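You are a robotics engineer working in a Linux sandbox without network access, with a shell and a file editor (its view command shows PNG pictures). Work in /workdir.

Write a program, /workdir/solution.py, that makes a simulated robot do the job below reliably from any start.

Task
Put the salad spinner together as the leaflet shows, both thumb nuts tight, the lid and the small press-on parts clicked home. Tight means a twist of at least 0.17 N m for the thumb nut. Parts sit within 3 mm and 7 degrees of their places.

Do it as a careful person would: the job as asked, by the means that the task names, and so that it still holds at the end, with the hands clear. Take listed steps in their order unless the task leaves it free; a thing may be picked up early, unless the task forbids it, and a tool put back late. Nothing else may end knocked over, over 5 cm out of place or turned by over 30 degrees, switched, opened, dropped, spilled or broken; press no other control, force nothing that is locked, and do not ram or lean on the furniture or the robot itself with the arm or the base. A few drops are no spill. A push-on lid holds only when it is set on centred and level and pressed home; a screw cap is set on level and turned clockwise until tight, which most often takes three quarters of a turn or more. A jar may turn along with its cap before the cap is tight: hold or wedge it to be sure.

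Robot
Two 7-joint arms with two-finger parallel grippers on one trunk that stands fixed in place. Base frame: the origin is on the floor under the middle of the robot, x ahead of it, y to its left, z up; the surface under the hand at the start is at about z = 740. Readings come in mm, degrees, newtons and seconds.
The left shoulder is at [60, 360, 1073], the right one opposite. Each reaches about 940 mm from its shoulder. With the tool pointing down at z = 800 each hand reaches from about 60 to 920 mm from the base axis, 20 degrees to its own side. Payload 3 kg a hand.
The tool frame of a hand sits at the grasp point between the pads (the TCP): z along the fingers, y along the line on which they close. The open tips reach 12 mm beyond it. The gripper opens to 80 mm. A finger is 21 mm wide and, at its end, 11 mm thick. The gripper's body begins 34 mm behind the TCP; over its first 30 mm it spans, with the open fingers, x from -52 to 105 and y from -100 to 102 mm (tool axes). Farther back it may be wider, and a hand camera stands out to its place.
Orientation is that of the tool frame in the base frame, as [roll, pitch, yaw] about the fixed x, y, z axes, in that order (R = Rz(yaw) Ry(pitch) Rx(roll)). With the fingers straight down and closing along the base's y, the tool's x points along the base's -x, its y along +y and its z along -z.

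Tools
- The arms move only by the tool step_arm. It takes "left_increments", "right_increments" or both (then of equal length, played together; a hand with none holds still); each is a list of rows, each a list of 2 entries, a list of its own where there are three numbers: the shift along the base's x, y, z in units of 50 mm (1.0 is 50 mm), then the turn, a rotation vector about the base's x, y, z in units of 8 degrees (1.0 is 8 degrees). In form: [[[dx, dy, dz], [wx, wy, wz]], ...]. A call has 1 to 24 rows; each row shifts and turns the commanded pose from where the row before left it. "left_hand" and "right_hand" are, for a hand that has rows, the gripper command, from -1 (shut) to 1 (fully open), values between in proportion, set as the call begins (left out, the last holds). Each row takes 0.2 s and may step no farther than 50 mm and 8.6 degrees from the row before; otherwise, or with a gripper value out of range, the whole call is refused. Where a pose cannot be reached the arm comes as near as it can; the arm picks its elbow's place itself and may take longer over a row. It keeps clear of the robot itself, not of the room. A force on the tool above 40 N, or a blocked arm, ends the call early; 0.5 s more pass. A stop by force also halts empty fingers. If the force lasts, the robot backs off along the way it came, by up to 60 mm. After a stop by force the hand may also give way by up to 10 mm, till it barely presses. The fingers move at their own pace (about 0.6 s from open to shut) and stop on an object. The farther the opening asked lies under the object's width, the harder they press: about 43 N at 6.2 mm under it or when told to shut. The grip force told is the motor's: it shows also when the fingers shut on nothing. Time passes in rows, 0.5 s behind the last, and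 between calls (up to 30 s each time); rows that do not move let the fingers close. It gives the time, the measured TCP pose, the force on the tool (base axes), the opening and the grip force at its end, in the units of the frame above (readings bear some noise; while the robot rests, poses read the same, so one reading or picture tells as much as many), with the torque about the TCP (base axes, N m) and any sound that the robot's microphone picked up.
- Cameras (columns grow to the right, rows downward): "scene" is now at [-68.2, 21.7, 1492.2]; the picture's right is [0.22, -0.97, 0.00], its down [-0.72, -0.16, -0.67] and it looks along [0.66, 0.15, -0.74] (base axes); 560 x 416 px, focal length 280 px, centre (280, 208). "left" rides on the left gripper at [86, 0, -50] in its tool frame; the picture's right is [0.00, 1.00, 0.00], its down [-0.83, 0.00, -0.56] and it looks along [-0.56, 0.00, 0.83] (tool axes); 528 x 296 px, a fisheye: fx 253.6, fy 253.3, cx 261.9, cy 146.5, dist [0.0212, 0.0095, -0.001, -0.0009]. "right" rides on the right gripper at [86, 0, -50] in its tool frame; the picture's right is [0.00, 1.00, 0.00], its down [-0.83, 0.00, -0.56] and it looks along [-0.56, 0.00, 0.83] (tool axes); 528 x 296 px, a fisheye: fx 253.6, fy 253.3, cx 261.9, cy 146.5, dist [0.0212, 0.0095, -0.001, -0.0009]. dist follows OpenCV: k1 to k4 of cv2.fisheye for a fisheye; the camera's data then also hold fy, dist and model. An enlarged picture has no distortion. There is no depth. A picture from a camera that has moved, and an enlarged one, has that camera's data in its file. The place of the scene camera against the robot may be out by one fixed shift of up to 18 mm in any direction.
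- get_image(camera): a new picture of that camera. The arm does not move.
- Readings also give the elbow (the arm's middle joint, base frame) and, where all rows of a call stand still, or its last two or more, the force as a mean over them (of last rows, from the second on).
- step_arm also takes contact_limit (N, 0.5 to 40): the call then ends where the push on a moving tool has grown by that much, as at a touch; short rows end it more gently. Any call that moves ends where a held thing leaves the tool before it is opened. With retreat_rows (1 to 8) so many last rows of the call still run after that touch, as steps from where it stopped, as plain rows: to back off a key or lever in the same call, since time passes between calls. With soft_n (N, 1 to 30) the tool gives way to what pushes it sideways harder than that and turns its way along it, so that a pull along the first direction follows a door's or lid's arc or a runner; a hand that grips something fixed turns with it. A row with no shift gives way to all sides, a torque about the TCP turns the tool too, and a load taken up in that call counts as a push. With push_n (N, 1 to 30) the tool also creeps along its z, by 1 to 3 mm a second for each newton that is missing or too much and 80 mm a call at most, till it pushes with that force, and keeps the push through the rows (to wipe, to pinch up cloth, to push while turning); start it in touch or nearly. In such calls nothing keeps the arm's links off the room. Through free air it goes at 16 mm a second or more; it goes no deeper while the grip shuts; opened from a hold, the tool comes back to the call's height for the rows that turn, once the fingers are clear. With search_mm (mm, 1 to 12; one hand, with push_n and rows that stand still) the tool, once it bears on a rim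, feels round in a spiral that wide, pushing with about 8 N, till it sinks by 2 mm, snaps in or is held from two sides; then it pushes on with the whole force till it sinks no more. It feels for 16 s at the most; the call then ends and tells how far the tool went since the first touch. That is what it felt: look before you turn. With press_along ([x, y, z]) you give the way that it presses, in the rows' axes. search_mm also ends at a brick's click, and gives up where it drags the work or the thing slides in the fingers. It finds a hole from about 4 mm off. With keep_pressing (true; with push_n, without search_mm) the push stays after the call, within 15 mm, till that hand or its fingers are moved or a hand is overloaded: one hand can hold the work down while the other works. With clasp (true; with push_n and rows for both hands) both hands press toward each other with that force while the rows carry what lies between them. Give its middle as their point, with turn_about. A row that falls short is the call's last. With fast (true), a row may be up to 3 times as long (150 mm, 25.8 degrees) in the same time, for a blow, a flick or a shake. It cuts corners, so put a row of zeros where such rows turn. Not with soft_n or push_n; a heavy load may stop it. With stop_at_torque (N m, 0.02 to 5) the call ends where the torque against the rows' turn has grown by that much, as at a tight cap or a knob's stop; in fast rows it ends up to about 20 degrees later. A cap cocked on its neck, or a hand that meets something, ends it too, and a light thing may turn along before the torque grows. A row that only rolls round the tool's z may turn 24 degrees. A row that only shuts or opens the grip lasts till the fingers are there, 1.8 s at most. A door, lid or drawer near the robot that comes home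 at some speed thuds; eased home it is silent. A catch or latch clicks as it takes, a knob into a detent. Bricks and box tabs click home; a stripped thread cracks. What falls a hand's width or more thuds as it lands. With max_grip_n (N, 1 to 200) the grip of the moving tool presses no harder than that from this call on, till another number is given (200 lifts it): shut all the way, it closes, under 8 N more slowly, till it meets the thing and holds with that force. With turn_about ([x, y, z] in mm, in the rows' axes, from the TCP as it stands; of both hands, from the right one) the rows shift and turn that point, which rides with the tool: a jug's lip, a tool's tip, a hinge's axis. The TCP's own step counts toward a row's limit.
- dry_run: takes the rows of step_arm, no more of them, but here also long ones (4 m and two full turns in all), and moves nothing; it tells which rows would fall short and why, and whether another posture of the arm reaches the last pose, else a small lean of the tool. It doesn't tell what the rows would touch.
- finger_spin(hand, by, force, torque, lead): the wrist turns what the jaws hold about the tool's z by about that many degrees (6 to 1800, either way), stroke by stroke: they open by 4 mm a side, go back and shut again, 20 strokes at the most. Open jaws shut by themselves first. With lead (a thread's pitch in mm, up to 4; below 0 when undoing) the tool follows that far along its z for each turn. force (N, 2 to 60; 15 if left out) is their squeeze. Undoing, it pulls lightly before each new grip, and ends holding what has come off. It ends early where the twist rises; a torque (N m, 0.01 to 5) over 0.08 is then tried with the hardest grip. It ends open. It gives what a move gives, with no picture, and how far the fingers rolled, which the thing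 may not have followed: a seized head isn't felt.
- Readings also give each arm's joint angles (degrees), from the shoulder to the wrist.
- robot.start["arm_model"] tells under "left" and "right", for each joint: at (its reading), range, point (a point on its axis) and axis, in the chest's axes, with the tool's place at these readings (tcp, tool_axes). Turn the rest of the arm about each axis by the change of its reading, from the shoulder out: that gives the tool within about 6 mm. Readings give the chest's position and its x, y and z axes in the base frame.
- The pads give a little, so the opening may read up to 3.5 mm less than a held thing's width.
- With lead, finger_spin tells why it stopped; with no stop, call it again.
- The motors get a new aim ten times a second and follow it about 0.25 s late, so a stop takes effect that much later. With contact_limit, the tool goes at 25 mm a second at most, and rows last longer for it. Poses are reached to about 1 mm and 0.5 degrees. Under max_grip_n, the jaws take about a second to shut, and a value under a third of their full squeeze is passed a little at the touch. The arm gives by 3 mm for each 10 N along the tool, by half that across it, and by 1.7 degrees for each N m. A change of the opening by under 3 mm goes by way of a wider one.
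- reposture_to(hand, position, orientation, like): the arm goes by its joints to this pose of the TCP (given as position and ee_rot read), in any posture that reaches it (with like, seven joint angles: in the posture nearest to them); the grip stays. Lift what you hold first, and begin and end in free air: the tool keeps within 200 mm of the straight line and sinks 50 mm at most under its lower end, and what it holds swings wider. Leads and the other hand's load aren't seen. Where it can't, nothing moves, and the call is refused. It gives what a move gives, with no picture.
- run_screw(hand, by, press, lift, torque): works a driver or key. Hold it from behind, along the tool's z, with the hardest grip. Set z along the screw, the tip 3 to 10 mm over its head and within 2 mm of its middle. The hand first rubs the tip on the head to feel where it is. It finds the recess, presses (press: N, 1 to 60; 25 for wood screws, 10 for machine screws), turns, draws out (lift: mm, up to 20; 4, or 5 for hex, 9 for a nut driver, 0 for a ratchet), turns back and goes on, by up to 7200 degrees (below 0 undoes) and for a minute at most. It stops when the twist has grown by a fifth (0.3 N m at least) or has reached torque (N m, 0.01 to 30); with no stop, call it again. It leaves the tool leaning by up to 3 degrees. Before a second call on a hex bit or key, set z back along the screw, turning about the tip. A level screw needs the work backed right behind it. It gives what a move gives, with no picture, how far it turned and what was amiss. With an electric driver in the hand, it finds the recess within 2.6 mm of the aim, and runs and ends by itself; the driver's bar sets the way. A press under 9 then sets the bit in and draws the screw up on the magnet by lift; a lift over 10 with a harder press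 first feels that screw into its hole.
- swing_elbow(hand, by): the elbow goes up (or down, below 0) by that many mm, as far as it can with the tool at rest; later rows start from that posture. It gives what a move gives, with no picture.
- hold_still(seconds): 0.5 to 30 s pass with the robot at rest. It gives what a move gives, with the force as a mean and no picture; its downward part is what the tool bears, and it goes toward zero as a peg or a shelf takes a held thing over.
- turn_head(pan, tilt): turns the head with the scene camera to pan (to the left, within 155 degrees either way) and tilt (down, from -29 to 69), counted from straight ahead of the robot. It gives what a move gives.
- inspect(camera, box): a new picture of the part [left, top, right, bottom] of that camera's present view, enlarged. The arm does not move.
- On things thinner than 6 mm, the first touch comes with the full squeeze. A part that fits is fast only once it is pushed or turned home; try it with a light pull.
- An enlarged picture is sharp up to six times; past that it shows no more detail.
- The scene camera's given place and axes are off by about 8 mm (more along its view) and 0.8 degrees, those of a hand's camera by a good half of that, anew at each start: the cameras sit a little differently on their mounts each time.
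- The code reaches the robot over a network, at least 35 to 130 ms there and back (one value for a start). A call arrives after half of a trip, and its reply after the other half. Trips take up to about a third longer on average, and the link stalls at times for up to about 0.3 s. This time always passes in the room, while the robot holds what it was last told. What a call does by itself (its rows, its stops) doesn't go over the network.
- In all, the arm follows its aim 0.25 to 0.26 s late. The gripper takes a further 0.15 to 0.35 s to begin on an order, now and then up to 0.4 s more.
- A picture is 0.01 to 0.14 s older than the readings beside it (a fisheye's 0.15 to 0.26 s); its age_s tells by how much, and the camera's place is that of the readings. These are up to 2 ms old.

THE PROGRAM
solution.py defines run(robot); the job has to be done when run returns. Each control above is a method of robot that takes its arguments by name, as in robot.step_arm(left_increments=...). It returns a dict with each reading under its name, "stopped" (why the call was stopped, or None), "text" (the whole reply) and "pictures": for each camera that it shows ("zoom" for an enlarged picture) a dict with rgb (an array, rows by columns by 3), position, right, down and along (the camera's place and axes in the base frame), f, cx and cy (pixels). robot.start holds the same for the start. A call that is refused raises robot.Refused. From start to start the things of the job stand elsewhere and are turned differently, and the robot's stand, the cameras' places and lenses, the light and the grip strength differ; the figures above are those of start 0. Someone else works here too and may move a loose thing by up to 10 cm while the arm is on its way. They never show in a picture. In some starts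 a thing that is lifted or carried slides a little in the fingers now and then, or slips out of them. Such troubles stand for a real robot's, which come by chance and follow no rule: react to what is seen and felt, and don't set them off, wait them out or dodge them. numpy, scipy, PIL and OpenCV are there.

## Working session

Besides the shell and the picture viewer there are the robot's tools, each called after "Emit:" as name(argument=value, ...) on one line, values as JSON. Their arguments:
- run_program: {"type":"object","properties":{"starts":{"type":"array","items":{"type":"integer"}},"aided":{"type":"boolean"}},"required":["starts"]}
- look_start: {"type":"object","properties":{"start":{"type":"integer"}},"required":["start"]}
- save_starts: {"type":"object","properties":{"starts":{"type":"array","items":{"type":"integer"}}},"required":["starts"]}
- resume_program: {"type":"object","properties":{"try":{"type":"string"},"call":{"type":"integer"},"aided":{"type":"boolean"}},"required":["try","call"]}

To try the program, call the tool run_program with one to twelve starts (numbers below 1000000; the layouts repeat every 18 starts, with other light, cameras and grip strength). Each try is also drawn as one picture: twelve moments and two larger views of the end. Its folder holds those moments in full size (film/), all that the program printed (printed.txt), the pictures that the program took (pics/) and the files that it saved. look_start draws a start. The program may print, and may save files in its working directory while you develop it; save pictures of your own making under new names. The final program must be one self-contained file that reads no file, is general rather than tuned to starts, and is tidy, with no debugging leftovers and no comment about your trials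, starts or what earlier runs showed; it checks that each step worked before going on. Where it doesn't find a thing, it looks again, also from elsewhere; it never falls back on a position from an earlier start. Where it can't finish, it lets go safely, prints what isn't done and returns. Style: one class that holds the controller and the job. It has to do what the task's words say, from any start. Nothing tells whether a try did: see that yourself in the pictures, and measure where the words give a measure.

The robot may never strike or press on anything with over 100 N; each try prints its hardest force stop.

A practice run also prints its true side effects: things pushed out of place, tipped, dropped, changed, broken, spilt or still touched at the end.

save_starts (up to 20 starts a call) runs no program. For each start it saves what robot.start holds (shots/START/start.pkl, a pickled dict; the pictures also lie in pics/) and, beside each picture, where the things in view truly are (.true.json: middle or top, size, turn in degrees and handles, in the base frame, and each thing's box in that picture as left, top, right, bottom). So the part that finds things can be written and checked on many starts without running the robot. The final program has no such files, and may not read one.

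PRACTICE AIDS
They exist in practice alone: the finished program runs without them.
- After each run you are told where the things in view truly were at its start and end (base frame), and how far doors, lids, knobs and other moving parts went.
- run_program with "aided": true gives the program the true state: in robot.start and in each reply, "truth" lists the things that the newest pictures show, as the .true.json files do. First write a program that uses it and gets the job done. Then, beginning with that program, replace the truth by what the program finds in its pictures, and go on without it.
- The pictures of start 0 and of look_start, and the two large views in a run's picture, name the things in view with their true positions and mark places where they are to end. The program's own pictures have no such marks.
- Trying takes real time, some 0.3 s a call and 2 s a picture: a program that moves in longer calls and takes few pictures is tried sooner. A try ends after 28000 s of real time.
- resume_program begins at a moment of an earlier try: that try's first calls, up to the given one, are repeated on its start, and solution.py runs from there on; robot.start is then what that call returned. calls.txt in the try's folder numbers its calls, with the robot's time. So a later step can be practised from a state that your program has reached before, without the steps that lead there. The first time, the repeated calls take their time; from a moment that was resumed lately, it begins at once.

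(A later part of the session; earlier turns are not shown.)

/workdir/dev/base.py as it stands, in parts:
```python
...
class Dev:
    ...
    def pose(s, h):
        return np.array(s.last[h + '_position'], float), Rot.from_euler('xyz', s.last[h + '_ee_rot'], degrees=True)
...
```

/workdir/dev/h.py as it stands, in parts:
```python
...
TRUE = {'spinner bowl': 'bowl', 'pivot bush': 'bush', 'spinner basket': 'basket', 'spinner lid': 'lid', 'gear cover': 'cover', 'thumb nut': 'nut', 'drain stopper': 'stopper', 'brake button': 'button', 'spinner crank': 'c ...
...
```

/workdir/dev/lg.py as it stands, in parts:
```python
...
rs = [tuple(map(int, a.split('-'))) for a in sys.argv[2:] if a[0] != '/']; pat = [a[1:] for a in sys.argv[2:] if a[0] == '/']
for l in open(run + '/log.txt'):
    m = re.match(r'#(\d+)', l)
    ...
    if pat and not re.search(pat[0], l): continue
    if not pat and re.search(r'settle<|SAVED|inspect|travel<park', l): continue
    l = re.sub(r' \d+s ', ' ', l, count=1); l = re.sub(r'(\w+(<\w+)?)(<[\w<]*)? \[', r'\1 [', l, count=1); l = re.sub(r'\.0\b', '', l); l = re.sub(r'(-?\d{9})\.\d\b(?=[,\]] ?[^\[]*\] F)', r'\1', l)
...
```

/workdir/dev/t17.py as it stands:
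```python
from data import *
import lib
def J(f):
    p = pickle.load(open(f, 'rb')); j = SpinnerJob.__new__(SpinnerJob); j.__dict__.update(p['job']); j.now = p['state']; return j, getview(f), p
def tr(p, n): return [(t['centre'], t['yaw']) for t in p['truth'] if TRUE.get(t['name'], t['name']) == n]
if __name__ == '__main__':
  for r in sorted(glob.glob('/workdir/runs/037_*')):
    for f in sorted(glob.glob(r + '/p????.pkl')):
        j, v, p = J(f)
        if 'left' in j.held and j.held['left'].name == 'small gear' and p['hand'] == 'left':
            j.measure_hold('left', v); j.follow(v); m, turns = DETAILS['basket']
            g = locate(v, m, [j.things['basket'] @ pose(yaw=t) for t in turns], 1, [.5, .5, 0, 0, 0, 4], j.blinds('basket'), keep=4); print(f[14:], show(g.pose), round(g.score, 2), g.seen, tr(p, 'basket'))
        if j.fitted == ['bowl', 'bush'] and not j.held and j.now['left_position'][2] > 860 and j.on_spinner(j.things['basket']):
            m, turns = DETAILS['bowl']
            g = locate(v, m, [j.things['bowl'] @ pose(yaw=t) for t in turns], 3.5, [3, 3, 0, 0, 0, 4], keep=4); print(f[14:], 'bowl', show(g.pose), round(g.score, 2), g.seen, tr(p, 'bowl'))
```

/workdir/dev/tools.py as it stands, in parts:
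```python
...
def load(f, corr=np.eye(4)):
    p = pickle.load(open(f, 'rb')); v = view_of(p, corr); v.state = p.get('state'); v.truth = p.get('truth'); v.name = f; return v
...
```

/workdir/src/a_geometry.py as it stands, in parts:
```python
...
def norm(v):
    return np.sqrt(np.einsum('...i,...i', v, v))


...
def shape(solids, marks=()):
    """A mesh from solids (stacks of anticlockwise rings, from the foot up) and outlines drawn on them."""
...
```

```bash
cd /workdir; python dev/lg.py 039_6 43-53 | cut -c1-170; python dev/lg.py 039_6 '/found (bowl|bush|basket)'; python dev/lg.py 039_2 139-148 | cut -c1-170;  python dev/lg.py 039_14 40-59 | cut -c1-150; python dev/lg.py 039_14 '/found (bowl|bush|basket|lid|cover)'
```

```text
#43 r calibrate<survey [779.7 -95.8 911] [179.9 7.3 -60.8] F [1.1 -0.3 0.9] w 80 
#45 r calibrate<survey [761 -43.5 918.6] [-180 -9.1 29.2] F [-0.3 0.4 0.3] w 80 
#46 locate cover [750.7 -46.8 744.8 -89.4] moved [-2.1 1.6 0.8 0 0 0.3] score 0.89 378 
#46 locate cover [750.4 -49.9 744.7 -89.5] moved [-2.3 -1.4 0.7 0 0 0.3] score 0.85 386 
#46 locate cover [754 -50 744.6 -89.5] moved [1.2 -1.5 0.6 0 0 0.2] score 0.83 382 
#46 locate cover [753.4 -46.9 745.6 -89.6] moved [0.6 1.6 1.6 0 0 0.1] score 0.73 384 
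#46 locate crank [855.9 72.8 740 -127.6] moved [1.9 -1.8 0 0 0 52.4] score 0.76 135 
#46 locate cap [852.4 70.6 740 -0.1] moved [-1.7 -4.1 0 0 0 -0.1] score 0.64 116 
#46 locate cap [863.3 71.4 750 148 90 0.] moved [2.7 -3.3 0 -0 -0 -32.] score 0.63 127 
#46 locate crank [513.9 -67.8 744 174.3] moved [-0.6 -0.3 0 0 0 -5.7] score 0.39 137 
#46 locate bush [513.4 -69.7 744 -0.1] moved [-1.1 -2.2 0 0 0 -0.1] score 0.55 106 
#46 locate bush [506.4 -69.9 752 14.8 90 0.] moved [-15.8 -2.3 0 0 0 -165.2] score 0.52 124 
#46 locate stopper [517.9 -68.5 744 0.1] moved [3.4 -1 0 0 0 0.1] score 0.60 104 
#46 locate stopper [506.6 -74.5 749.9 29.4 60 0.] moved [-17.4 -7 0 -0 -0 -150.6] score 0.64 123 
#46 locate cap [514.1 -67.7 744 -0.1] moved [-0.4 -0.2 0 0 0 -0.1] score 0.94 115 
#46 locate cap [508 -67.7 754 -0.7 90 0.] moved [-13 -0.1 0 0 -0 179.3] score 0.55 127 
#46 locate bush [743 160.6 740 -0.6] moved [-0.6 0.2 0 0 0 -0.6] score 0.78 108 
#46 locate cap [743.8 158.9 740 -0.3] moved [0.2 -1.6 0 0 0 -0.3] score 0.56 116 
#46 locate cap [743.5 167.5 750 -76.7 90 0.] moved [-6.7 7 0 -0 -0 103.3] score 0.62 127 
#46 locate nut 1 [604.7 110.8 740 0.2] moved [2.2 5.3 0 0 0 0.2] score 0.86 130 
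#46 locate nut 1 [605.9 108.1 750.8 118.1 90 0.] moved [-3.6 2.7 0 -0 0 -61.9] score 0.59 137 
#46 locate cap [604.2 109.8 740 -0.] moved [1.7 4.4 0 0 0 -0.] score 0.61 115 
#46 locate cap [605.3 108.6 750 121.8 90 0.] moved [-3.6 3.1 0 -0 0 -58.2] score 0.60 127 
#46 locate nut 1 [604.7 110.8 740 0.2] moved [2.2 5.3 0 0 0 0.2] score 0.86 130 
#46 locate nut 1 [605.9 108.1 750.8 118.1 90 0.] moved [-3.6 2.7 0 -0 0 -61.9] score 0.59 137 
#46 locate nut 1 [732.7 -176.6 744 0.4] moved [1 1.9 0 0 0 0.4] score 0.85 132 
#46 locate nut 1 [732.7 -176.6 744 0.4] moved [1 1.9 0 0 0 0.4] score 0.85 132 
#46 locate stopper [518.7 -251.2 740 0.1] moved [0.3 -2.2 0 0 0 0.1] score 0.80 101 
#46 locate stopper [512.5 -240 745.9 -60.6 60 0.] moved [-15.5 9 0 0 0 119.4] score 0.73 115 
#46 locate cap [518.8 -246.8 740 -0.2] moved [0.3 2.3 0 0 0 -0.2] score 0.55 117 
#46 locate cap [512 -242.2 750 -58.1 90 0.] moved [-13 6.9 0 0 -0 121.9] score 0.45 126 
#46 locate grip [507.2 90.7 740 -0.3] moved [3.7 -6.7 0 0 0 -0.3] score 0.91 121 
#46 locate grip [497.9 84.8 751 31.3 90 0.] moved [-20.5 -12.6 0 -0 -0 -148.7] score 0.55 136 
#46 locate button [460.2 27.8 740 0.2] moved [1.7 -1.7 0 0 0 0.2] score 0.83 105 
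#46 locate button [445.5 41.7 746.1 -44.5 74 -0.] moved [-23.8 12.2 0 0 -0 135.5] score 0.61 123 
#46 locate idler gear [623.3 -15 744 0.6] moved [0.8 0.6 0 0 0 -11.4] score 0.73 141 
#46 locate large gear [612.5 -261.7 740 47.2] moved [-1 4.3 0 0 0 5.2] score 0.78 145 
#46 locate small gear [454.8 253.9 740 144.5] moved [-2.4 -3.1 0 0 0 54.5] score 0.81 131 
#46 locate crank [908.4 60.2 740 -91.7] moved [2.8 5.7 0 0 0 88.3] score 0.37 135 
#46 locate bush [908.5 49.4 740 -0.2] moved [2.9 -5.1 0 0 0 -0.2] score 0.54 110 
#46 locate bush [906 42.8 748 60.5 90 0.] moved [-7.4 -11.6 0 0 -0 -119.5] score 0.63 124 
#46 locate cap [906.6 49.4 740 0.4] moved [0.9 -5 0 0 0 0.4] score 0.33 117 
#46 locate cap [919.2 56.7 750 140.3 90 0.] moved [7.1 2.2 0 0 -0 -39.7] score 0.52 125 
#46 locate crank [908.8 250 740 83.8] moved [-4 8.7 0 -0 -0 -96.2] score 0.38 133 
#46 locate bush [907.4 239.2 740 -0.1] moved [-5.4 -2.1 0 0 0 -0.1] score 0.58 110 
#46 locate bush [897.1 242 748 -9.1 90 0.] moved [-23.6 0.7 0 -0 -0 170.9] score 0.48 160 
#46 locate cap [909.4 244.2 740 0.3] moved [-3.4 2.8 0 0 0 0.3] score 0.51 118 
#46 locate cap [899.5 237.3 750 3.2 90 0.] moved [-19.8 -4 0 0 0 -176.8] score 0.50 160 
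#46 locate nut 1 [424.5 495.2 740 -0.1] moved [-6.1 -7.9 0 0 0 -0.1] score 0.22 133 
#46 locate nut 1 [421.4 493.4 750.8 -0.6 90 0.] moved [-16.2 -9.6 0 0 0 179.4] score 0.32 137 
#46 locate nut 1 [424.5 495.2 740 -0.1] moved [-6.1 -7.9 0 0 0 -0.1] score 0.22 133 
#46 locate nut 1 [421.4 493.4 750.8 -0.6 90 0.] moved [-16.2 -9.6 0 0 0 179.4] score 0.32 137 
#46 locate crank [901.8 -0.9 740 -5.5] moved [-1.9 -2.4 0 0 0 174.5] score 0.33 131 
#46 locate bush [900.1 -7.9 740 -0.] moved [-3.6 -9.4 0 0 0 -0.] score 0.44 110 
#46 locate bush [898.3 -9.5 748 89.5 90 0.] moved [-13.2 -11 0 0 0 -90.5] score 0.51 160 
#46 locate cap [901.5 0.3 740 0.] moved [-2.1 -1.1 0 0.] score 0.34 117 
#46 locate cap [900.1 -10.3 750 91.5 90 0.] moved [-10.1 -11.8 0 -0 0 -88.5] score 0.44 160 
#46 locate nut 1 [424.4 421.6 740 0.1] moved [-3.2 9.6 0 0 0 0.1] score 0.14 132 
#46 locate nut 1 [424.4 421.6 740 0.1] moved [-3.2 9.6 0 0 0 0.1] score 0.14 132 
#46 locate crank [906 104.4 740 -8.1] moved [-1.6 -7 0 0 0 171.9] score 0.37 132 
#46 locate bush [910.1 105.5 740 -0.2] moved [2.5 -6 0 0 0 -0.2] score 0.31 109 
#46 locate bush [917.3 104.8 748 174.9 90 0.] moved [1.9 -6.7 0 0 0 -5.1] score 0.42 123 
#46 locate cap [912.2 106.5 740 -0.2] moved [4.5 -5 0 0 0 -0.2] score 0.36 117 
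#46 locate cap [915 107.3 750 176.8 90 0.] moved [0.9 -4.2 0 -0 0 -3.2] score 0.46 126 
#46 locate crank [911.2 189.6 740 23.4] moved [1.6 3.1 0 -0 -0 -156.6] score 0.32 134 
#46 locate bush [918.1 193.4 740 -0.1] moved [8.5 6.9 0 0 0 -0.1] score 0.29 110 
#46 locate bush [919.7 192.9 748 -174.7 90 0.] moved [2.2 6.4 0 0 -0 5.3] score 0.43 123 
#46 locate cap [914.4 193.2 740 0.1] moved [4.7 6.7 0 0 0 0.1] score 0.43 117 
#46 locate cap [899 187.9 750 7.8 90 0.] moved [-17.1 1.4 0 -0 -0 -172.2] score 0.42 160 
#46 locate nut 1 [423.4 -0.8 740 0.1] moved [-6 -1.3 0 0 0 0.1] score 0.38 133 
#46 locate nut 1 [425.1 -12.8 750.8 73.4 90 0.] moved [-11.4 -13.2 0 0 -0 -106.6] score 0.49 142 
#46 locate nut 1 [423.4 -0.8 740 0.1] moved [-6 -1.3 0 0 0 0.1] score 0.38 133 
#46 locate nut 1 [425.1 -12.8 750.8 73.4 90 0.] moved [-11.4 -13.2 0 0 -0 -106.6] score 0.49 142 
#46 found tray [644.8 -64.2 744 -89.8] 
#46 found lid [583.8 470.3 740 -174.5] 
#46 found cover [751.9 -49.5 744 -89.8] 
#46 found bowl [597.6 235.3 740 -90.] 
#46 found basket [814.2 574.7 740 0.] 
#46 found crank [855.9 72.8 740 -127.6] 
#46 found cap [514.1 -67.7 744 -0.1] 
#46 found bush [743 160.6 740 -0.6] 
#46 found nut 2 [604.7 110.8 740 0.2] 
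#46 found nut 1 [732.7 -176.6 744 0.4] 
#46 found stopper [518.7 -251.2 740 0.1] 
#46 found grip [507.2 90.7 740 -0.3] 
#46 found button [460.2 27.8 740 0.2] 
#46 found idler gear [623.3 -15 744 0.6] 
#46 found large gear [612.5 -261.7 740 47.2] 
#46 found small gear [454.8 253.9 740 144.5] 
#46 INSERT bush 
#46 PLAN bush [743 160.6 740 -0.6] cost 3 ('left' array([743  160.6 762  -0.6 0  180.]) (0 6) None) 
#48 l travel<fetch [741.2 160.6 896.4] [-180 -0.1 -0.7] F [-0.1 1.1 -0.5] w 25.6 
#49 l travel<fetch [742.4 160.6 875.4] [179.9 -0.1 -0.7] F [-0.3 -0.7 0] w 25.6 
#50 l travel<fetch [744.1 161.4 801.3] [179.9 -0.1 -0.7] F [0 -0.3 0.1] w 25.6 
#51 locate nut 1 [743.1 159.4 740 -1.9] moved [0 -1.3 0 0 0 -1.9] score 0.22 335 
#51 locate stopper [744.8 162.1 740 0.3] moved [1.8 1.5 0 0 0 0.3] score 0.15 288 
#51 locate bush [743.4 162.2 740 2.1] moved [0.3 1.5 0 0 0 2.1] score 0.86 287 
#51 locate bush [737.1 162.7 748 -5.3 90 0.] moved [-13.7 2 0 0 -0 174.7] score 0.50 291 
#51 locate cap [742.4 160.3 740 0.6] moved [-0.7 -0.4 0 0 0 0.6] score 0.33 302 
#51 locate nut 1 [743.1 159.4 740 -1.9] moved [0 -1.3 0 0 0 -1.9] score 0.22 335 
#53 l sink<grasp [745.9 163.1 782.3] [-180 0 1.8] F [1 0.4 0.3] w 25.6 TOUCH6 
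#53 FAILED bush the fingers met something on their way to the bush [([744 162 748] [740 756] -112 0)] 
#46 found bowl [597.6 235.3 740 -90.] 
#46 found basket [814.2 574.7 740 0.] 
#46 found bush [743 160.6 740 -0.6] 
#139 l sink<work_in [646.7 185.4 860.2] [-179.8 0.8 125.6] F [-0.4 -0.6 0.7] w 28.4 TOUCH4 
#140 l squeeze<let_go [646.5 185.4 860.1] [179.8 1.1 125.6] F [-0.6 -0.1 -0.3] w 36.2 
#141 l check<insert [646.2 185.5 905.1] [179.7 1.1 125.6] F [0.9 0.5 -0.2] w 36.2 
#142 locate small gear [647.1 184.8 844.3 -144.7 -1 -0.9] moved [-0 -0 -1.2 0.1 1.4 -0.3] score 0.74 241 
#142 FITTED small gear clicked False [647.1 184.8 845.5 -144.7] [([647 185 850] [845 855] 35 0)] 
#142 INSERT idler gear 
#142 PLAN idler gear [812.7 96.8 740 20.2] cost 1.6 ('left' array([812.7 96.8 759.1 -9.8 -16  180.]) (0 0) array([810  340  740  118.5 0  0.])) 
#143 l travel<fetch [645.6 185.9 935.6] [179.7 1.1 125.6] F [0 0.1 -0.6] w 36.2 
#144 l travel<fetch [814.3 95.6 948.5] [-179.7 -16.1 -9.9] F [0.2 0 0.1] w 44.3 
#145 l travel<fetch [812.5 97.1 933.5] [179.7 -16.4 -9.6] F [-0.3 -0.3 0] w 44.3 
#146 l travel<fetch [812.6 97 800.2] [-179.8 -16.2 -9.7] F [0.7 0.3 -0.5] w 44.3 
#147 locate idler gear [812.7 98 740 21.4] moved [0 1.3 0 0 0 9.4] score 0.56 300 
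#148 l sink<grasp [816.8 94.1 777.7] [179.8 -16.8 -9.2] F [-0.8 -0.4 0] w 44.3 {hp: '36 N'} 
#148 FAILED idler gear the fingers met something on their way to the idler gear [([812 98 745] [740 750] 141 0)] 
#41 r travel<calibrate [742.5 -90.1 971.9] [179.9 7.1 102.2] F [0.3 0.2 -0.1] w 79.9 
#42 r calibrate<survey [744.1 -93.1 912.2] [-179.8 6.9 102.6] F [0.4 0.4 0.6] w 79.9 
#44 r calibrate<survey [703.3 -156.1 911.3] [-180 7.2 -167.7] F [-0.4 -0.8 0.1] w 79.9 
#46 r calibrate<survey [775.4 -194 911.2] [179.8 6.8 -68] F [0 -0.1 -0.2] w 79.9 
#48 r calibrate<survey [783.7 -131.5 916.7] [-179.8 -1.2 22.3] F [0.8 0 0.2] w 79.9 
#49 locate cover [746.6 -147.5 742.4 -89.8] moved [-8 -3.5 -1.6 0 0 -0.3] score 0.88 382 
#49 locate cover [750.8 -155.1 742.9 -89.5] moved [-3.8 -11.1 -1.1 0 0 0.1] score 0.82 379 
#49 locate cover [758.5 -149.5 741.7 -90.] moved [3.8 -5.5 -2.3 0 0 -0.4] score 0.79 371 
#49 locate cover [752.8 -142.7 742.5 -89.6] moved [-1.8 1.3 -1.5 0 0 -0.] score 0.84 384 
#49 locate crank [510.9 -369.1 740 79.1] moved [0.9 1.2 0 -0 -0 -100.9] score 0.78 135 
#49 locate nut 1 [512.4 -372.9 740 -0.5] moved [2.3 -2.6 0 0 0 -0.5] score 0.50 131 
#49 locate nut 1 [503.1 -371.3 750.8 -13.1 90 0.] moved [-14 -1 0 0 -0 166.9] score 0.73 138 
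#49 locate stopper [509.9 -367.3 740 0.4] moved [-0.2 2.9 0 0 0 0.4] score 0.47 101 
#49 locate stopper [507.2 -379.4 745.9 59.4 60 0.] moved [-12.4 -9.2 0 -0 0 -120.6] score 0.49 121 
#49 locate cap [515.1 -368 740 -0.] moved [5 2.3 0 0 0 -0.] score 0.62 115 
#49 locate cap [504.8 -364.4 750 -10.9 90 0.] moved [-11.8 5.8 0 -0 -0 169.1] score 0.81 127 
#49 locate nut 1 [512.4 -372.9 740 -0.5] moved [2.3 -2.6 0 0 0 -0.5] score 0.50 131 
#49 locate nut 1 [503.1 -371.3 750.8 -13.1 90 0.] moved [-14 -1 0 0 -0 166.9] score 0.73 138 
#49 locate crank [464.3 -237.8 740 89.] moved [0.4 1.1 0 -0 -0 -91.] score 0.38 133 
#49 locate bush [462.2 -236.2 740 -0.1] moved [-1.7 2.6 0 0 0 -0.1] score 0.54 111 
#49 locate bush [462.7 -229 748 -101.2 90 0.] moved [-9 9.9 0 -0 -0 78.8] score 0.65 123 
#49 locate cap [462.7 -237.6 740 -0.] moved [-1.2 1.2 0 0 0 -0.] score 0.78 118 
#49 locate cap [461.2 -231.2 750 -76.1 90 0.] moved [-9.2 7.6 0 -0 -0 103.9] score 0.69 126 
#49 locate bush [791.4 98.5 740 0.2] moved [0.1 0 0 0 0 0.2] score 0.80 107 
#49 locate cap [791.4 100.5 740 0.2] moved [0.1 2.1 0 0 0 0.2] score 0.55 115 
#49 locate cap [796.5 94 750 121.3 90 0.] moved [-1.3 -4.4 0 -0 0 -58.7] score 0.63 127 
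#49 locate nut 1 [544 -127.5 744 0.6] moved [0.1 3.3 0 0 0 0.6] score 0.83 131 
#49 locate nut 1 [544 -127.5 744 0.6] moved [0.1 3.3 0 0 0 0.6] score 0.83 131 
#49 locate grip [826.2 -147.6 740 -0.4] moved [-0.9 2.3 0 0 0 -0.4] score 0.83 121 
#49 locate nut 1 [704.2 -358.5 740 0.6] moved [4.3 -1.6 0 0 0 0.6] score 0.80 132 
#49 locate nut 1 [698.6 -361.8 750.8 26.1 90 0.] moved [-8.3 -5 0 0 -0 -153.9] score 0.60 137 
#49 locate cap [701.9 -358.1 740 0.3] moved [2 -1.3 0 0 0 0.3] score 0.77 117 
#49 locate cap [697.2 -359.4 750 14.2 90 0.] moved [-9.2 -2.5 0 0 0 -165.8] score 0.66 126 
#49 locate nut 1 [704.2 -358.5 740 0.6] moved [4.3 -1.6 0 0 0 0.6] score 0.80 132 
#49 locate nut 1 [698.6 -361.8 750.8 26.1 90 0.] moved [-8.3 -5 0 0 -0 -153.9] score 0.60 137 
#49 locate idler gear [640.9 -1.1 740 18.6] moved [-6.2 1.7 0 0 0 6.6] score 0.77 145 
#49 locate button [570.6 -4.5 740 0.1] moved [-1.9 3.3 0 0 0 0.1] score 0.83 103 
#49 locate small gear [472.9 92.8 740 -3.2] moved [-2 4.7 0 -0 -0 -93.2] score 0.79 138 
#49 locate crank [501.4 -137.9 744 13.3] moved [6.5 -6.1 0 -0 -0 -166.7] score 0.38 135 
#49 locate bush [492.5 -138.8 744 0.5] moved [-2.4 -7 0 0 0 0.5] score 0.44 109 
#49 locate bush [488.6 -144.1 752 43.9 90 0.] moved [-14.1 -12.3 0 0 -0 -136.1] score 0.45 123 
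#49 locate stopper [498.6 -137.5 744 -0.2] moved [3.7 -5.7 0 0 0 -0.2] score 0.75 99 
#49 locate stopper [489.4 -146.9 749.9 45.1 60 -0.] moved [-15 -15 0 -0 -0 -134.9] score 0.71 116 
#49 locate cap [495.8 -139.5 744 0.1] moved [0.9 -7.6 0 0 0 0.1] score 0.66 116 
#49 locate cap [491 -142.1 754 30.9 90 0.] moved [-10.4 -10.3 0 -0 -0 -149.1] score 0.51 126 
#49 locate large gear [630.3 -144.3 744 41.5] moved [0.2 -0.4 0 0 0 -0.5] score 0.79 145 
#49 locate crank [847.6 245.1 740 92.4] moved [-4.6 5.6 0 0 0 -87.6] score 0.38 132 
#49 locate bush [844.7 245.1 740 0.1] moved [-7.4 5.6 0 0 0 0.1] score 0.54 109 
#49 locate bush [836.5 246.7 748 1.4 90 0.] moved [-23.5 7.2 0 0 -0 -178.6] score 0.62 160 
#49 locate cap [846.1 250.2 740 0.1] moved [-6 10.7 0 0 0 0.1] score 0.53 117 
#49 locate cap [836.4 245.1 750 0.7 90 0.] moved [-22.2 5.7 0 -0 0 -179.3] score 0.63 160 
#49 locate crank [842.2 308.8 740 -1.] moved [-3.9 -2.7 0 0 0 179.] score 0.33 133 
#49 locate bush [842.4 306.8 740 0.3] moved [-3.8 -4.7 0 0 0 0.3] score 0.49 109 
#49 locate bush [834.7 301 748 3.6 90 0.] moved [-19.2 -10.4 0 -0 0 -176.4] score 0.64 160 
#49 locate cap [844.1 308.6 740 0.] moved [-2.1 -2.9 0 0.] score 0.50 117 
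#49 locate cap [834.5 303.7 750 3.9 90 0.] moved [-18.2 -7.8 0 -0 -0 -176.1] score 0.69 160 
#49 locate nut 1 [704.2 -358.2 740 0.6] moved [-6.9 -13.4 0 0 0 0.6] score 0.79 132 
#49 locate nut 1 [701.3 -359.7 750.8 43.4 90 0.] moved [-16.8 -14.8 0 0 -0 -136.6] score 0.51 137 
#49 locate cap [702.4 -357.5 740 0.3] moved [-8.7 -12.7 0 0 0 0.3] score 0.76 117 
#49 locate cap [701.9 -358.5 750 29.5 90 0.] moved [-15.7 -13.6 0 -0 -0 -150.5] score 0.53 126 
#49 locate nut 1 [704.2 -358.2 740 0.6] moved [-6.9 -13.4 0 0 0 0.6] score 0.79 132 
#49 locate nut 1 [701.3 -359.7 750.8 43.4 90 0.] moved [-16.8 -14.8 0 0 -0 -136.6] score 0.51 137 
#49 locate crank [871.3 -39.7 740 -62.6] moved [-1 -2.1 0 0 0 117.4] score 0.34 142 
#49 locate bush [883.9 -33.8 740 0.2] moved [11.6 3.7 0 0 0 0.2] score 0.47 108 
#49 locate bush [873.3 -39 748 -27.7 90 0.] moved [-6.8 -1.5 0 -0 -0 152.3] score 0.40 160 
#49 locate stopper [882.6 -47.5 740 -0.2] moved [10.3 -9.9 0 0 0 -0.2] score 0.51 103 
#49 locate stopper [873.5 -48.3 745.9 7.7 60 -0.] moved [-8.3 -10.8 0 0 -0 -172.3] score 0.51 133 
#49 locate cap [863.2 -36.8 740 -0.3] moved [-9.1 0.8 0 0 0 -0.3] score 0.48 116 
#49 locate cap [875.9 -27.4 750 161.3 90 0.] moved [-2.9 10.2 0 -0 -0 -18.7] score 0.63 127 
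#49 locate nut 1 [424.9 506.7 740 -0.1] moved [-1.8 5.7 0 0 0 -0.1] score 0.26 133 
#49 locate nut 1 [432.2 514.7 750.8 -129.8 90 0.] moved [-1.5 13.6 0 0 0 50.2] score 0.51 142 
#49 locate nut 1 [424.9 506.7 740 -0.1] moved [-1.8 5.7 0 0 0 -0.1] score 0.26 133 
#49 locate nut 1 [432.2 514.7 750.8 -129.8 90 0.] moved [-1.5 13.6 0 0 0 50.2] score 0.51 142 
#49 locate stopper [490.3 -50.4 744 0.1] moved [1.4 -2.4 0 0 0 0.1] score 0.34 103 
#49 locate stopper [480.6 -45.8 749.9 -30.1 60 0.] moved [-17.8 2.2 0 -0 0 149.9] score 0.42 122 
#49 locate cap [486.5 -48.4 744 0.1] moved [-2.4 -0.5 0 0 0 0.1] score 0.34 116 
#49 locate cap [492.8 -44.1 754 90 90 0.] moved [-2.6 3.9 0 -0 0 -90.] score 0.51 160 
#49 locate crank [861.1 18.6 740 107.5] moved [-3.2 2.1 0 0 0 -72.5] score 0.38 132 
#49 locate bush [858.1 15.1 740 0.1] moved [-6.2 -1.3 0 0 0 0.1] score 0.37 109 
#49 locate bush [849.3 15.6 748 -0.7 90 0.] moved [-22.8 -0.8 0 0 -0 179.3] score 0.45 160 
#49 locate cap [865.2 20.7 740 0.1] moved [0.9 4.2 0 0 0 0.1] score 0.41 117 
#49 locate cap [849 16.8 750 -0.7 90 0.] moved [-21.8 0.4 0 -0 0 179.3] score 0.38 159 
#49 found tray [644.6 -165 744 -90.1] 
#49 found lid [584.3 415.3 740 -106.2] 
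#49 found cover [752.6 -149.6 744 -90.] 
#49 found bowl [653.3 141.6 740 173.3] 
#49 found basket [835.9 513.5 740 0.1] 
#49 found crank [510.9 -369.1 740 79.1] 
#49 found cap [462.7 -237.6 740 -0.] 
#49 found bush [791.4 98.5 740 0.2] 
#49 found nut 1 [544 -127.5 744 0.6] 
#49 found grip [826.2 -147.6 740 -0.4] 
#49 found nut 2 [704.2 -358.5 740 0.6] 
#49 found idler gear [640.9 -1.1 740 18.6] 
#49 found button [570.6 -4.5 740 0.1] 
#49 found small gear [472.9 92.8 740 -3.2] 
#49 found stopper [498.6 -137.5 744 -0.2] 
#49 found large gear [630.3 -144.3 744 41.5] 
#49 INSERT bush 
#49 PLAN bush [791.4 98.5 740 0.2] cost 6.9 shove 
#51 l travel<shove [758.6 102.4 895.6] [179.9 0 160.1] F [-0.5 1.2 0.2] w 80.2 
#52 l travel<shove [758.6 103.5 875.6] [179.9 0.1 159.9] F [-0.5 0.7 -0.7] w 80.2 
#53 l travel<shove [758.5 103.9 841.4] [179.9 0.1 159.9] F [-0.7 0.7 -0.2] w 80.2 
#54 l shove<fetch [711.9 120.2 841.3] [-179.8 -0.2 159.9] F [0.2 -0.3 0.1] w 80.2 
#55 l shove<fetch [725.8 116 841.1] [-179.8 -0.3 159.9] F [-0.2 0.4 0] w 80.2 
#56 l travel<from_above [725.7 115.4 870.8] [-179.8 -0.2 159.9] F [0.3 -0.5 0.4] w 80.2 
#57 l travel<from_above [620.6 153.3 1037.8] [-180 -23 -3.3] F [-0.7 -0.4 -0.3] w 80.2 
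#58 l travel<from_above [616 154.9 1044.2] [-179.8 -23.9 -10.1] F [0.4 -0.6 0.8] w 80.2 
#59 FAILED bush there is no room to take the bush [([792 100 748] [740 756] -165 0)] 
#49 found lid [584.3 415.3 740 -106.2] 
#49 found cover [752.6 -149.6 744 -90.] 
#49 found bowl [653.3 141.6 740 173.3] 
#49 found basket [835.9 513.5 740 0.1] 
#49 found bush [791.4 98.5 740 0.2] 
```

```bash
cd /workdir; sed -i "s#if not pat and re.search(r'settle<|SAVED|inspect|travel<park', l): continue#if not pat and re.search(r'settle<|SAVED|inspect|travel<park|found |calibrate|from_above', l): continue\n    if not pat and 'locate' in l and (cnt.__setitem__(n, cnt.get(n, 0) + 1) or cnt[n] > 4): continue#; s#^for l in open#cnt = {}\nfor l in open#" dev/lg.py; python dev/lg.py 039_6 '/sink<grasp|found bowl|PLAN' | cut -c1-140; python dev/lg.py 039_2 '/sink<grasp.*hardest|PLAN idler' | cut -c1-150; cd dev; python - <<'E'
import pickle,glob
for r,name in (('039_start6','spinner bowl'),('039_start2','spinner bowl'),('039_start14','spinner bowl')):
    last=None
    for f in sorted(glob.glob(f'/workdir/runs/{r}/p????.pkl')):
        p=pickle.load(open(f,'rb'))
        for t in p['truth'] or []:
            if t['name']==name and (t['centre'],t['yaw'])!=last: last=(t['centre'],t['yaw']); print(r[4:],f[-8:-4],last,t['tilt'],end='; ')
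    print()
E
ls /workdir/runs/005* | head -40 | tr '\n' ' '
```

```text
#46 found bowl [597.6 235.3 740 -90.] 
#46 PLAN bush [743 160.6 740 -0.6] cost 3 ('left' array([743  160.6 762  -0.6 0  180.]) (0 6) None) 
#53 l sink<grasp [745.9 163.1 782.3] [-180 0 1.8] F [1 0.4 0.3] w 25.6 TOUCH6 
#85 PLAN bush [743.3 160.6 740 -0.8] cost 3 ('left' array([743.3 160.6 762  -0.8 0  180.]) (0 6) None) 
#92 l sink<grasp [744.8 162.4 782.8] [-180 0 1.5] F [1.8 -0.9 -0.6] w 26.1 TOUCH6 
#122 PLAN bush [743.1 160.8 740 -0.6] cost 3 ('left' array([743.1 160.8 762  -0.6 0  180.]) (0 6) None) 
#127 l sink<grasp [743.2 162.6 779] [-179.8 0.3 -1.2] F [1 -0.3 0.3] w 25.4 TOUCH7 
#156 PLAN bush [742.8 160.8 740 -0.3] cost 3 ('left' array([742.8 160.8 762  -0.3 0  180.]) (0 6) None) 
#162 l sink<grasp [744.1 161.1 785.9] [-179.9 -0.1 2.5] F [0.2 -0.1 1] w 25.6 TOUCH6 
#197 PLAN bush [743.4 160.2 740 -0.3] cost 3 ('left' array([743.4 160.2 762  -0.3 0  180.]) (0 6) None) 
#204 l sink<grasp [743.3 162 789.6] [-179.9 0 3.4] F [0.3 0.5 0] w 25.5 TOUCH5 
#142 PLAN idler gear [812.7 96.8 740 20.2] cost 1.6 ('left' array([812.7 96.8 759.1 -9.8 -16  180.]) (0 0) array([810  340  740  118.5 0  0.])) 
#148 l sink<grasp [816.8 94.1 777.7] [179.8 -16.8 -9.2] F [-0.8 -0.4 0] w 44.3 {hp: '36 N'} 
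#177 PLAN idler gear [812.5 96.9 740 21.] cost 1.3 ('left' array([812.5 96.9 759.1 -9  -16  180.]) (0 0) array([810  340  740  118.5 0  0.])) 
#183 l sink<grasp [813.1 98.6 774.1] [179.8 -16 -8.5] F [1 -0.2 -0.1] w 43.8 TOUCH8{ hp: '36 N'} 
#222 PLAN idler gear [812.8 96.9 740 20.5] cost 1.3 ('left' array([812.8 96.9 759.1 -9.5 -16  180.]) (0 0) array([810  340  740  118.5 0  0.])) 
#227 l sink<grasp [817.4 94.8 778.7] [179.6 -17.2 -8.8] F [0.4 0.4 0] w 44.1 {hp: '39 N'} 
#263 PLAN idler gear [812.8 97.2 740 20.6] cost 1.3 ('left' array([812.8 97.2 759.1 -9.4 -16  180.]) (0 0) array([810  340  740  118.5 0  0.])) 
#268 l sink<grasp [819.9 91.9 781.9] [179.4 -17.5 -8.4] F [0.8 0.2 0.4] w 43.9 {'stopped': 'stopped in row 7 (left hand): the arm was blocked (forearm
#294 PLAN idler gear [812.7 96.4 740 20.3] cost 1.3 ('left' array([812.7 96.4 759.1 -9.7 -16  180.]) (0 0) array([810  340  740  118.5 0  0.])) 
#299 l sink<grasp [819.2 93.8 779] [179.3 -17.1 -8.7] F [0.4 0.1 0.3] w 44 {hp: '43 N'} 
start6 0004 ([595.0, 236.0, 790.0], -90.0) 0; start6 0099 ([594.0, 236.0, 790.0], -90.0) 0; 
start2 0004 ([645.0, 186.0, 790.0], -90.0) 0; start2 0100 ([644.0, 186.0, 790.0], -90.0) 0; start2 0155 ([643.0, 185.0, 790.0], -91.0) 0; start2 0237 ([641.0, 185.0, 790.0], -92.0) 0; start2 0275 ([641.0, 185.0, 790.0], -93.0) 0; 
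start14 0004 ([654.0, 146.0, 790.0], 173.0) 0; start14 0059 ([729.0, 191.0, 790.0], 173.0) 0; 
bush0.pkl bush0.png bush1.pkl bush1.png button0.pkl button0.png button1.pkl button1.png calls.txt cap0.pkl cap0.png cap1.pkl cap1.png cover0.pkl cover0.png cover1.pkl cover1.png crank0.pkl crank0.png crank1.pkl crank1.png film.png grip0.pkl grip0.png grip1.pkl grip1.png hand0.pkl hand0.png hand1.pkl hand1.png hand2.pkl hand2.png hand3.pkl hand3.png idler0.pkl idler0.png idler1.pkl idler1.png large0.pkl large0.png 
```

```bash
cd /workdir/dev; python - <<'E'
import pickle,glob,cv2,numpy as np
p=pickle.load(open('/workdir/runs/039_start6/p0051.pkl','rb'))
p=pickle.load(open('/workdir/runs/039_start6/p0004.pkl','rb'))
for t in p['truth']:
    if 'bowl' in t['name']: print(t)
d=glob.glob('/workdir/runs/005*')[0]
ims=[cv2.imread(f'{d}/hand{k}.png') for k in range(4)]
print([i.shape for i in ims])
ims=[cv2.resize(i,(560,int(560*i.shape[0]/i.shape[1]))) for i in ims]
h=max(i.shape[0] for i in ims); ims=[np.pad(i,((0,h-i.shape[0]),(0,0),(0,0))) for i in ims]
cv2.imwrite('/workdir/v/m.png',np.vstack([np.hstack(ims[:2]),np.hstack(ims[2:])]))
E
grep -h '^#268' /workdir/runs/039_start2/log.txt | cut -c100-400
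```

```text
{'name': 'spinner bowl', 'centre': [595.0, 236.0, 790.0], 'size': [188.0, 197.0, 100.0], 'yaw': -90.0, 'tilt': 0, 'foot_top_z': [740.0, 840.0]}
[(528, 528, 3), (528, 528, 3), (528, 528, 3), (528, 528, 3)]
0.8, 0.2, 0.4] M [0.01, 0.0, -0.01] w 43.9 {'stopped': 'stopped in row 7 (left hand): the arm was blocked (forearm on somethin', 'hardest press of base, trunk or arm so far': '43 N'}
, 745.0], [740.0, 750.0], 141.0, 0)]
```

View /workdir/v/m.png

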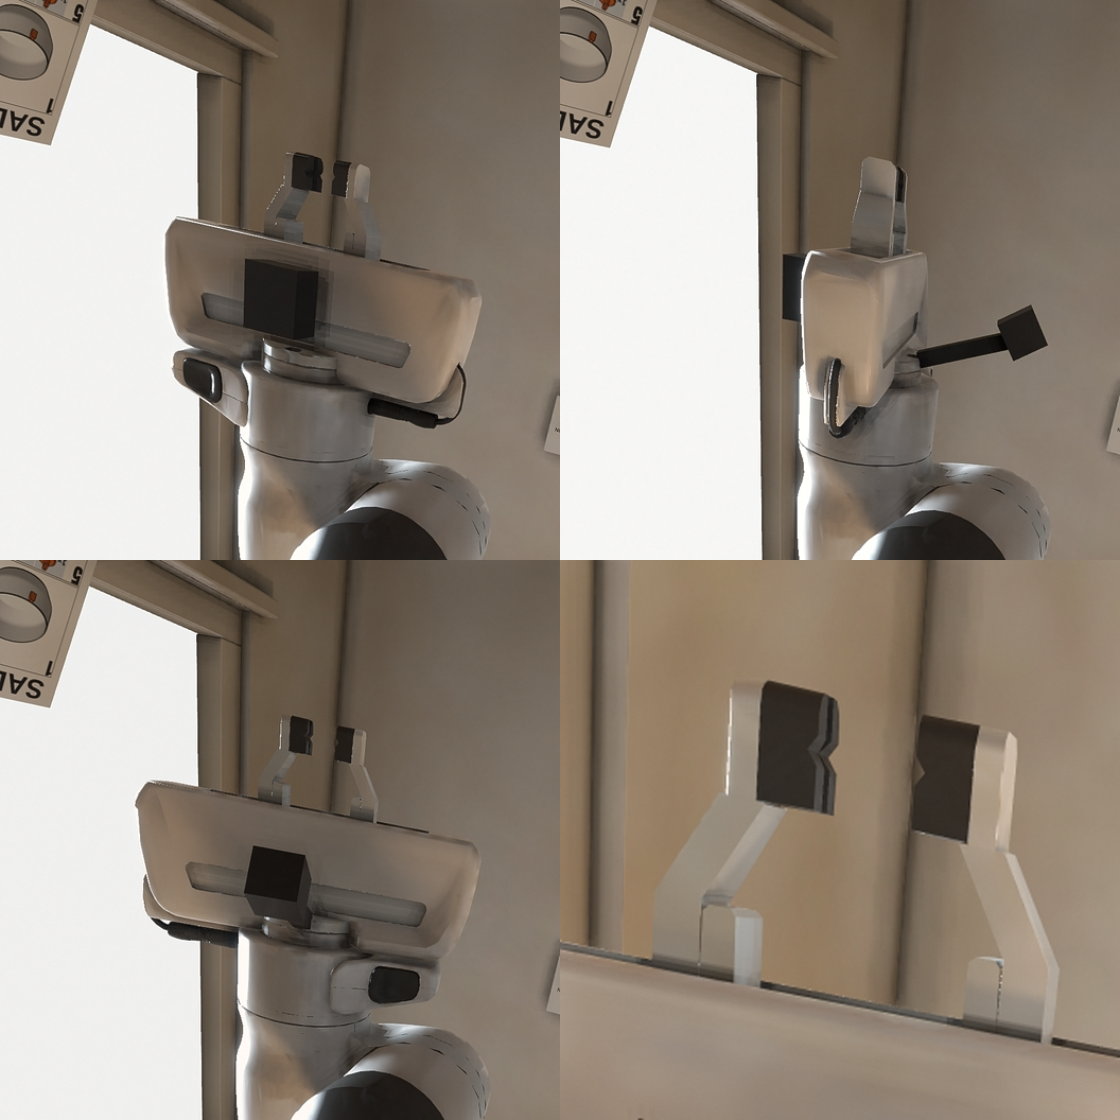

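```bash
cd /workdir; python dev/lg.py 039_8 92-105 203-233 | cut -c1-140 | sed -e 's/F \[[^]]*\] //'; for r in runs/037_* runs/038_*; do grep -H -c slipped $r/log.txt; done
```

```text
#92 l travel<bring [574.4 176.6 948] [-179.6 0.1 -29.7] w 22.7 
#93 l travel<bring [574.5 175.5 938.5] [-179.6 0.1 -29.7] w 22.7 
#94 locate basket [574.6 175.1 859.5 -44.6 -0.2 -0.] moved [0.1 -0.8 -0.1 -0.2 -0.2 0.] score 0.60 288 
#95 l sink<bring [575 179.8 847.5] [-179.6 0.1 -29.7] w 22.7 
#101 l sink<work_in [574 175.9 832.7] [-179.2 0.1 -29.7] w 22.7 TOUCH6 
#102 l sink<work_in [574.7 175.7 832.6] [-179.7 0.1 -29.4] w 22.7 TOUCH2 
#103 l sink<work_in [575 176 832.6] [-179.7 0.1 -29.4] w 22.7 TOUCH2 
#104 l sink<work_in [574.7 175.7 832.6] [-179.3 0.1 -29.6] w 22.7 TOUCH2 
#105 l sink<work_in [575.4 176.1 832.6] [-179.7 0.5 -29.7] w 22.7 TOUCH2 
#105 FAILED basket the basket does not go home [([575 177 802] [749 855] 105 1)] 
#203 l squeeze<close_on [549.2 508 772.6] [179.7 -0.2 -159.6] w 13.6 
#204 l travel<bring [548.7 507.6 802.1] [179.9 -0.3 -159.5] w 13.6 
#205 l travel<bring [634.8 203.7 921] [179.6 0 109.3] w 13.6 
#206 l travel<bring [633.8 200.8 906.4] [179.8 0 109.4] w 13.6 
#207 l travel<bring [633.4 201.8 900.8] [179.7 -0.6 109.4] w 13.6 
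#208 locate lid [571.1 176.8 868.7 -94.6 0.3 -0.4] moved [-0.5 -0.3 0.6 -0.1 0.2 -0.1] score 0.78 349 
#209 l sink<bring [634.9 200.8 891.7] [179.6 -0.1 109.4] w 13.6 
#212 l sink<work_in [634.9 201.6 860.3] [179.6 -0.1 109.5] w 13.6 
#213 l squeeze<let_go [634.4 201.3 859.8] [179.3 0 109.5] w 21.5 
#214 l press<insert [635.2 200.9 890.3] [179.3 0 109.5] w 21.5 
#215 l squeeze<press [635.3 201.1 890.4] [179.2 -0.3 109.5] w 29.5 
#216 l press<insert [572.7 184.9 869.3] [179.9 0 85.5] w 24.5 
#217 l sink<press [573.7 184.2 857.2] [180 0 85.5] w 24.5 TOUCH7{ 'heard': 'snap'} 
#218 l check<insert [572.8 184.1 933] [180 0 85.6] w 24.5 
#219 locate lid [572.6 175.8 827.6 -94.6 -0 -0.1] moved [0.1 -0.6 -0.4 0 0.1 0.] score 0.87 363 
#219 FITTED lid clicked True [572.6 175.8 828 -94.6] [([573 176 866] [827 904] -95 0)] 
#219 INSERT small gear 
#219 PLAN small gear [534.4 -5.4 740 64.] cost 5.8 ('left' array([534.4 -5.4 759  118  0  180.]) (0 4) None) 
#220 l travel<fetch [535.2 -6.1 948.7] [-179.6 -0.1 117.9] w 38.6 
#221 l swing_elbow lift_elbow<travel [535.3 -5.9 948.8] [-179.5 0.1 117.7] w 38.6 
#222 l swing_elbow lift_elbow<travel [535.3 -5.9 948.8] [-179.5 0.1 117.6] w 38.6 
#223 l swing_elbow lift_elbow<travel [535.3 -5.9 948.7] [-179.5 0.1 117.6] w 38.6 
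#224 l travel<fetch [534.4 -5.3 934.7] [179.8 -0.2 118.1] w 38.6 
#225 l travel<fetch [533.7 -3.7 798.7] [-179.9 0.2 118.1] w 38.6 
#226 locate small gear [535.7 -4.8 740 64.] moved [1.3 0.7 0 0 0 -26.] score 0.58 280 
#228 l sink<grasp [536 -5.8 763.7] [179.9 -0.3 118.1] w 38.6 
#230 l sink<grasp [535.5 -4.9 758.7] [-180 0.2 118.1] w 38.6 
#231 l squeeze<close_on [535.5 -4.9 758.9] [-180 0.2 118.1] w 28.1 
#232 l travel<bring [535.2 -4.4 788.7] [-179.9 0.2 118.1] w 28.1 
#233 l travel<bring [534.5 -4.9 873.1] [179.9 0.6 118] w 0.1 {'stopped': 'stopped in row 4 (left hand): the held thing left
#233 FAILED small gear the small gear slipped out of the fingers [([535 -3 745] [740 750] -117 0)] 
runs/037_start0/log.txt:0
runs/037_start11/log.txt:0
runs/037_start13/log.txt:0
runs/037_start17/log.txt:0
runs/037_start2/log.txt:0
runs/037_start4/log.txt:0
runs/038_start2/log.txt:0
```

```bash
cd /workdir/dev; export OMP_NUM_THREADS=1 OPENBLAS_NUM_THREADS=1; cat > t19.py <<'E'
from t17 import *
for r in sorted(glob.glob('/workdir/runs/%s_*' % sys.argv[1])):
    out=[]
    for f in sorted(glob.glob(r + '/p????.pkl')):
        p = pickle.load(open(f,'rb')); H = p['job']['held']
        if 'left' in H and p['hand']=='left' and p['truth']:
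            h=H['left']; s=p['state']; T=pose(s['left_position'],*s['left_ee_rot'][::-1])@h.pose
            c=[t for t in p['truth'] if TRUE.get(t['name'],t['name'])==h.name.rstrip(' 12') and t['foot_top_z'][0]>780]
            if not c: continue
            t=min(c,key=lambda t:norm(np.array(t['centre'])-T[:3,3]))
            out.append(f"{h.name[:5]}:{t['foot_top_z'][0]-T[2,3]:.1f}"+(f"/t{t['tilt']}" if t['tilt'] else ''))
    print(r[-10:],' '.join(out))
E
python t19.py 039; python t19.py 037
```

```text
039_start0 bush:-0.0 baske:-0.6 lid:0.2 small:-0.4 idler:0.3 large:-0.1 cover:0.3 cover:-0.5 nut 1:0.2/t1 nut 2:0.2 butto:0.4 stopp:0.3 crank:0.4 cap:0.2/t1 grip:0.5
039_start1 bush:-0.2 baske:-0.3 lid:-0.2 small:0.4
39_start11 bush:0.1 baske:-1.4 lid:-0.3 small:-0.1 idler:-0.2 large:-0.2 cover:-0.4 nut 1:0.2 nut 2:0.5 nut 2:0.1/t7
39_start14 
039_start2 bush:-0.2 baske:-1.2 lid:-0.9 small:-0.4
039_start3 bush:0.2 baske:-0.3 lid:-0.0 small:0.2
039_start4 bush:0.3/t1 baske:-1.0/t1 lid:-0.2 small:0.2 idler:0.3 large:-0.4 cover:-0.2 nut 1:0.4 nut 2:0.2 butto:0.4 stopp:0.0 crank:0.1 cap:-0.5 grip:0.1
039_start5 bush:0.2 baske:-1.8 lid:-0.7 small:-0.0
039_start6 
039_start8 bush:-0.6 baske:-0.6 baske:-0.0 lid:-0.2 small:0.2 idler:-0.4 large:0.1 cover:-0.1 nut 1:-0.2 nut 2:0.3 butto:-0.1 stopp:0.6 crank:-0.1 cap:0.1 grip:-0.0/t1
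037_start0 bush:-0.1/t1 baske:-1.2 lid:-0.1 small:0.2 idler:-0.5 large:-0.3
37_start11 bush:0.1 baske:-1.6 lid:-0.4 lid:-10.6/t3 lid:-12.4/t3 lid:-12.5/t3 lid:-12.8/t3
37_start13 bush:-0.0 baske:0.6 lid:-1.1 small:0.4 idler:-0.1 large:-0.5 cover:-0.3 nut 1:0.8
37_start17 bush:0.0 baske:-4.9/t1
037_start2 bush:-0.4 baske:-0.6 lid:-0.8 small:-0.2
037_start4 bush:0.0/t1 baske:-1.2 lid:-1.3/t1 small:0.2 idler:-0.0 large:-0.3 large:0.5/t1 cover:-0.2 nut 1:-0.1
```

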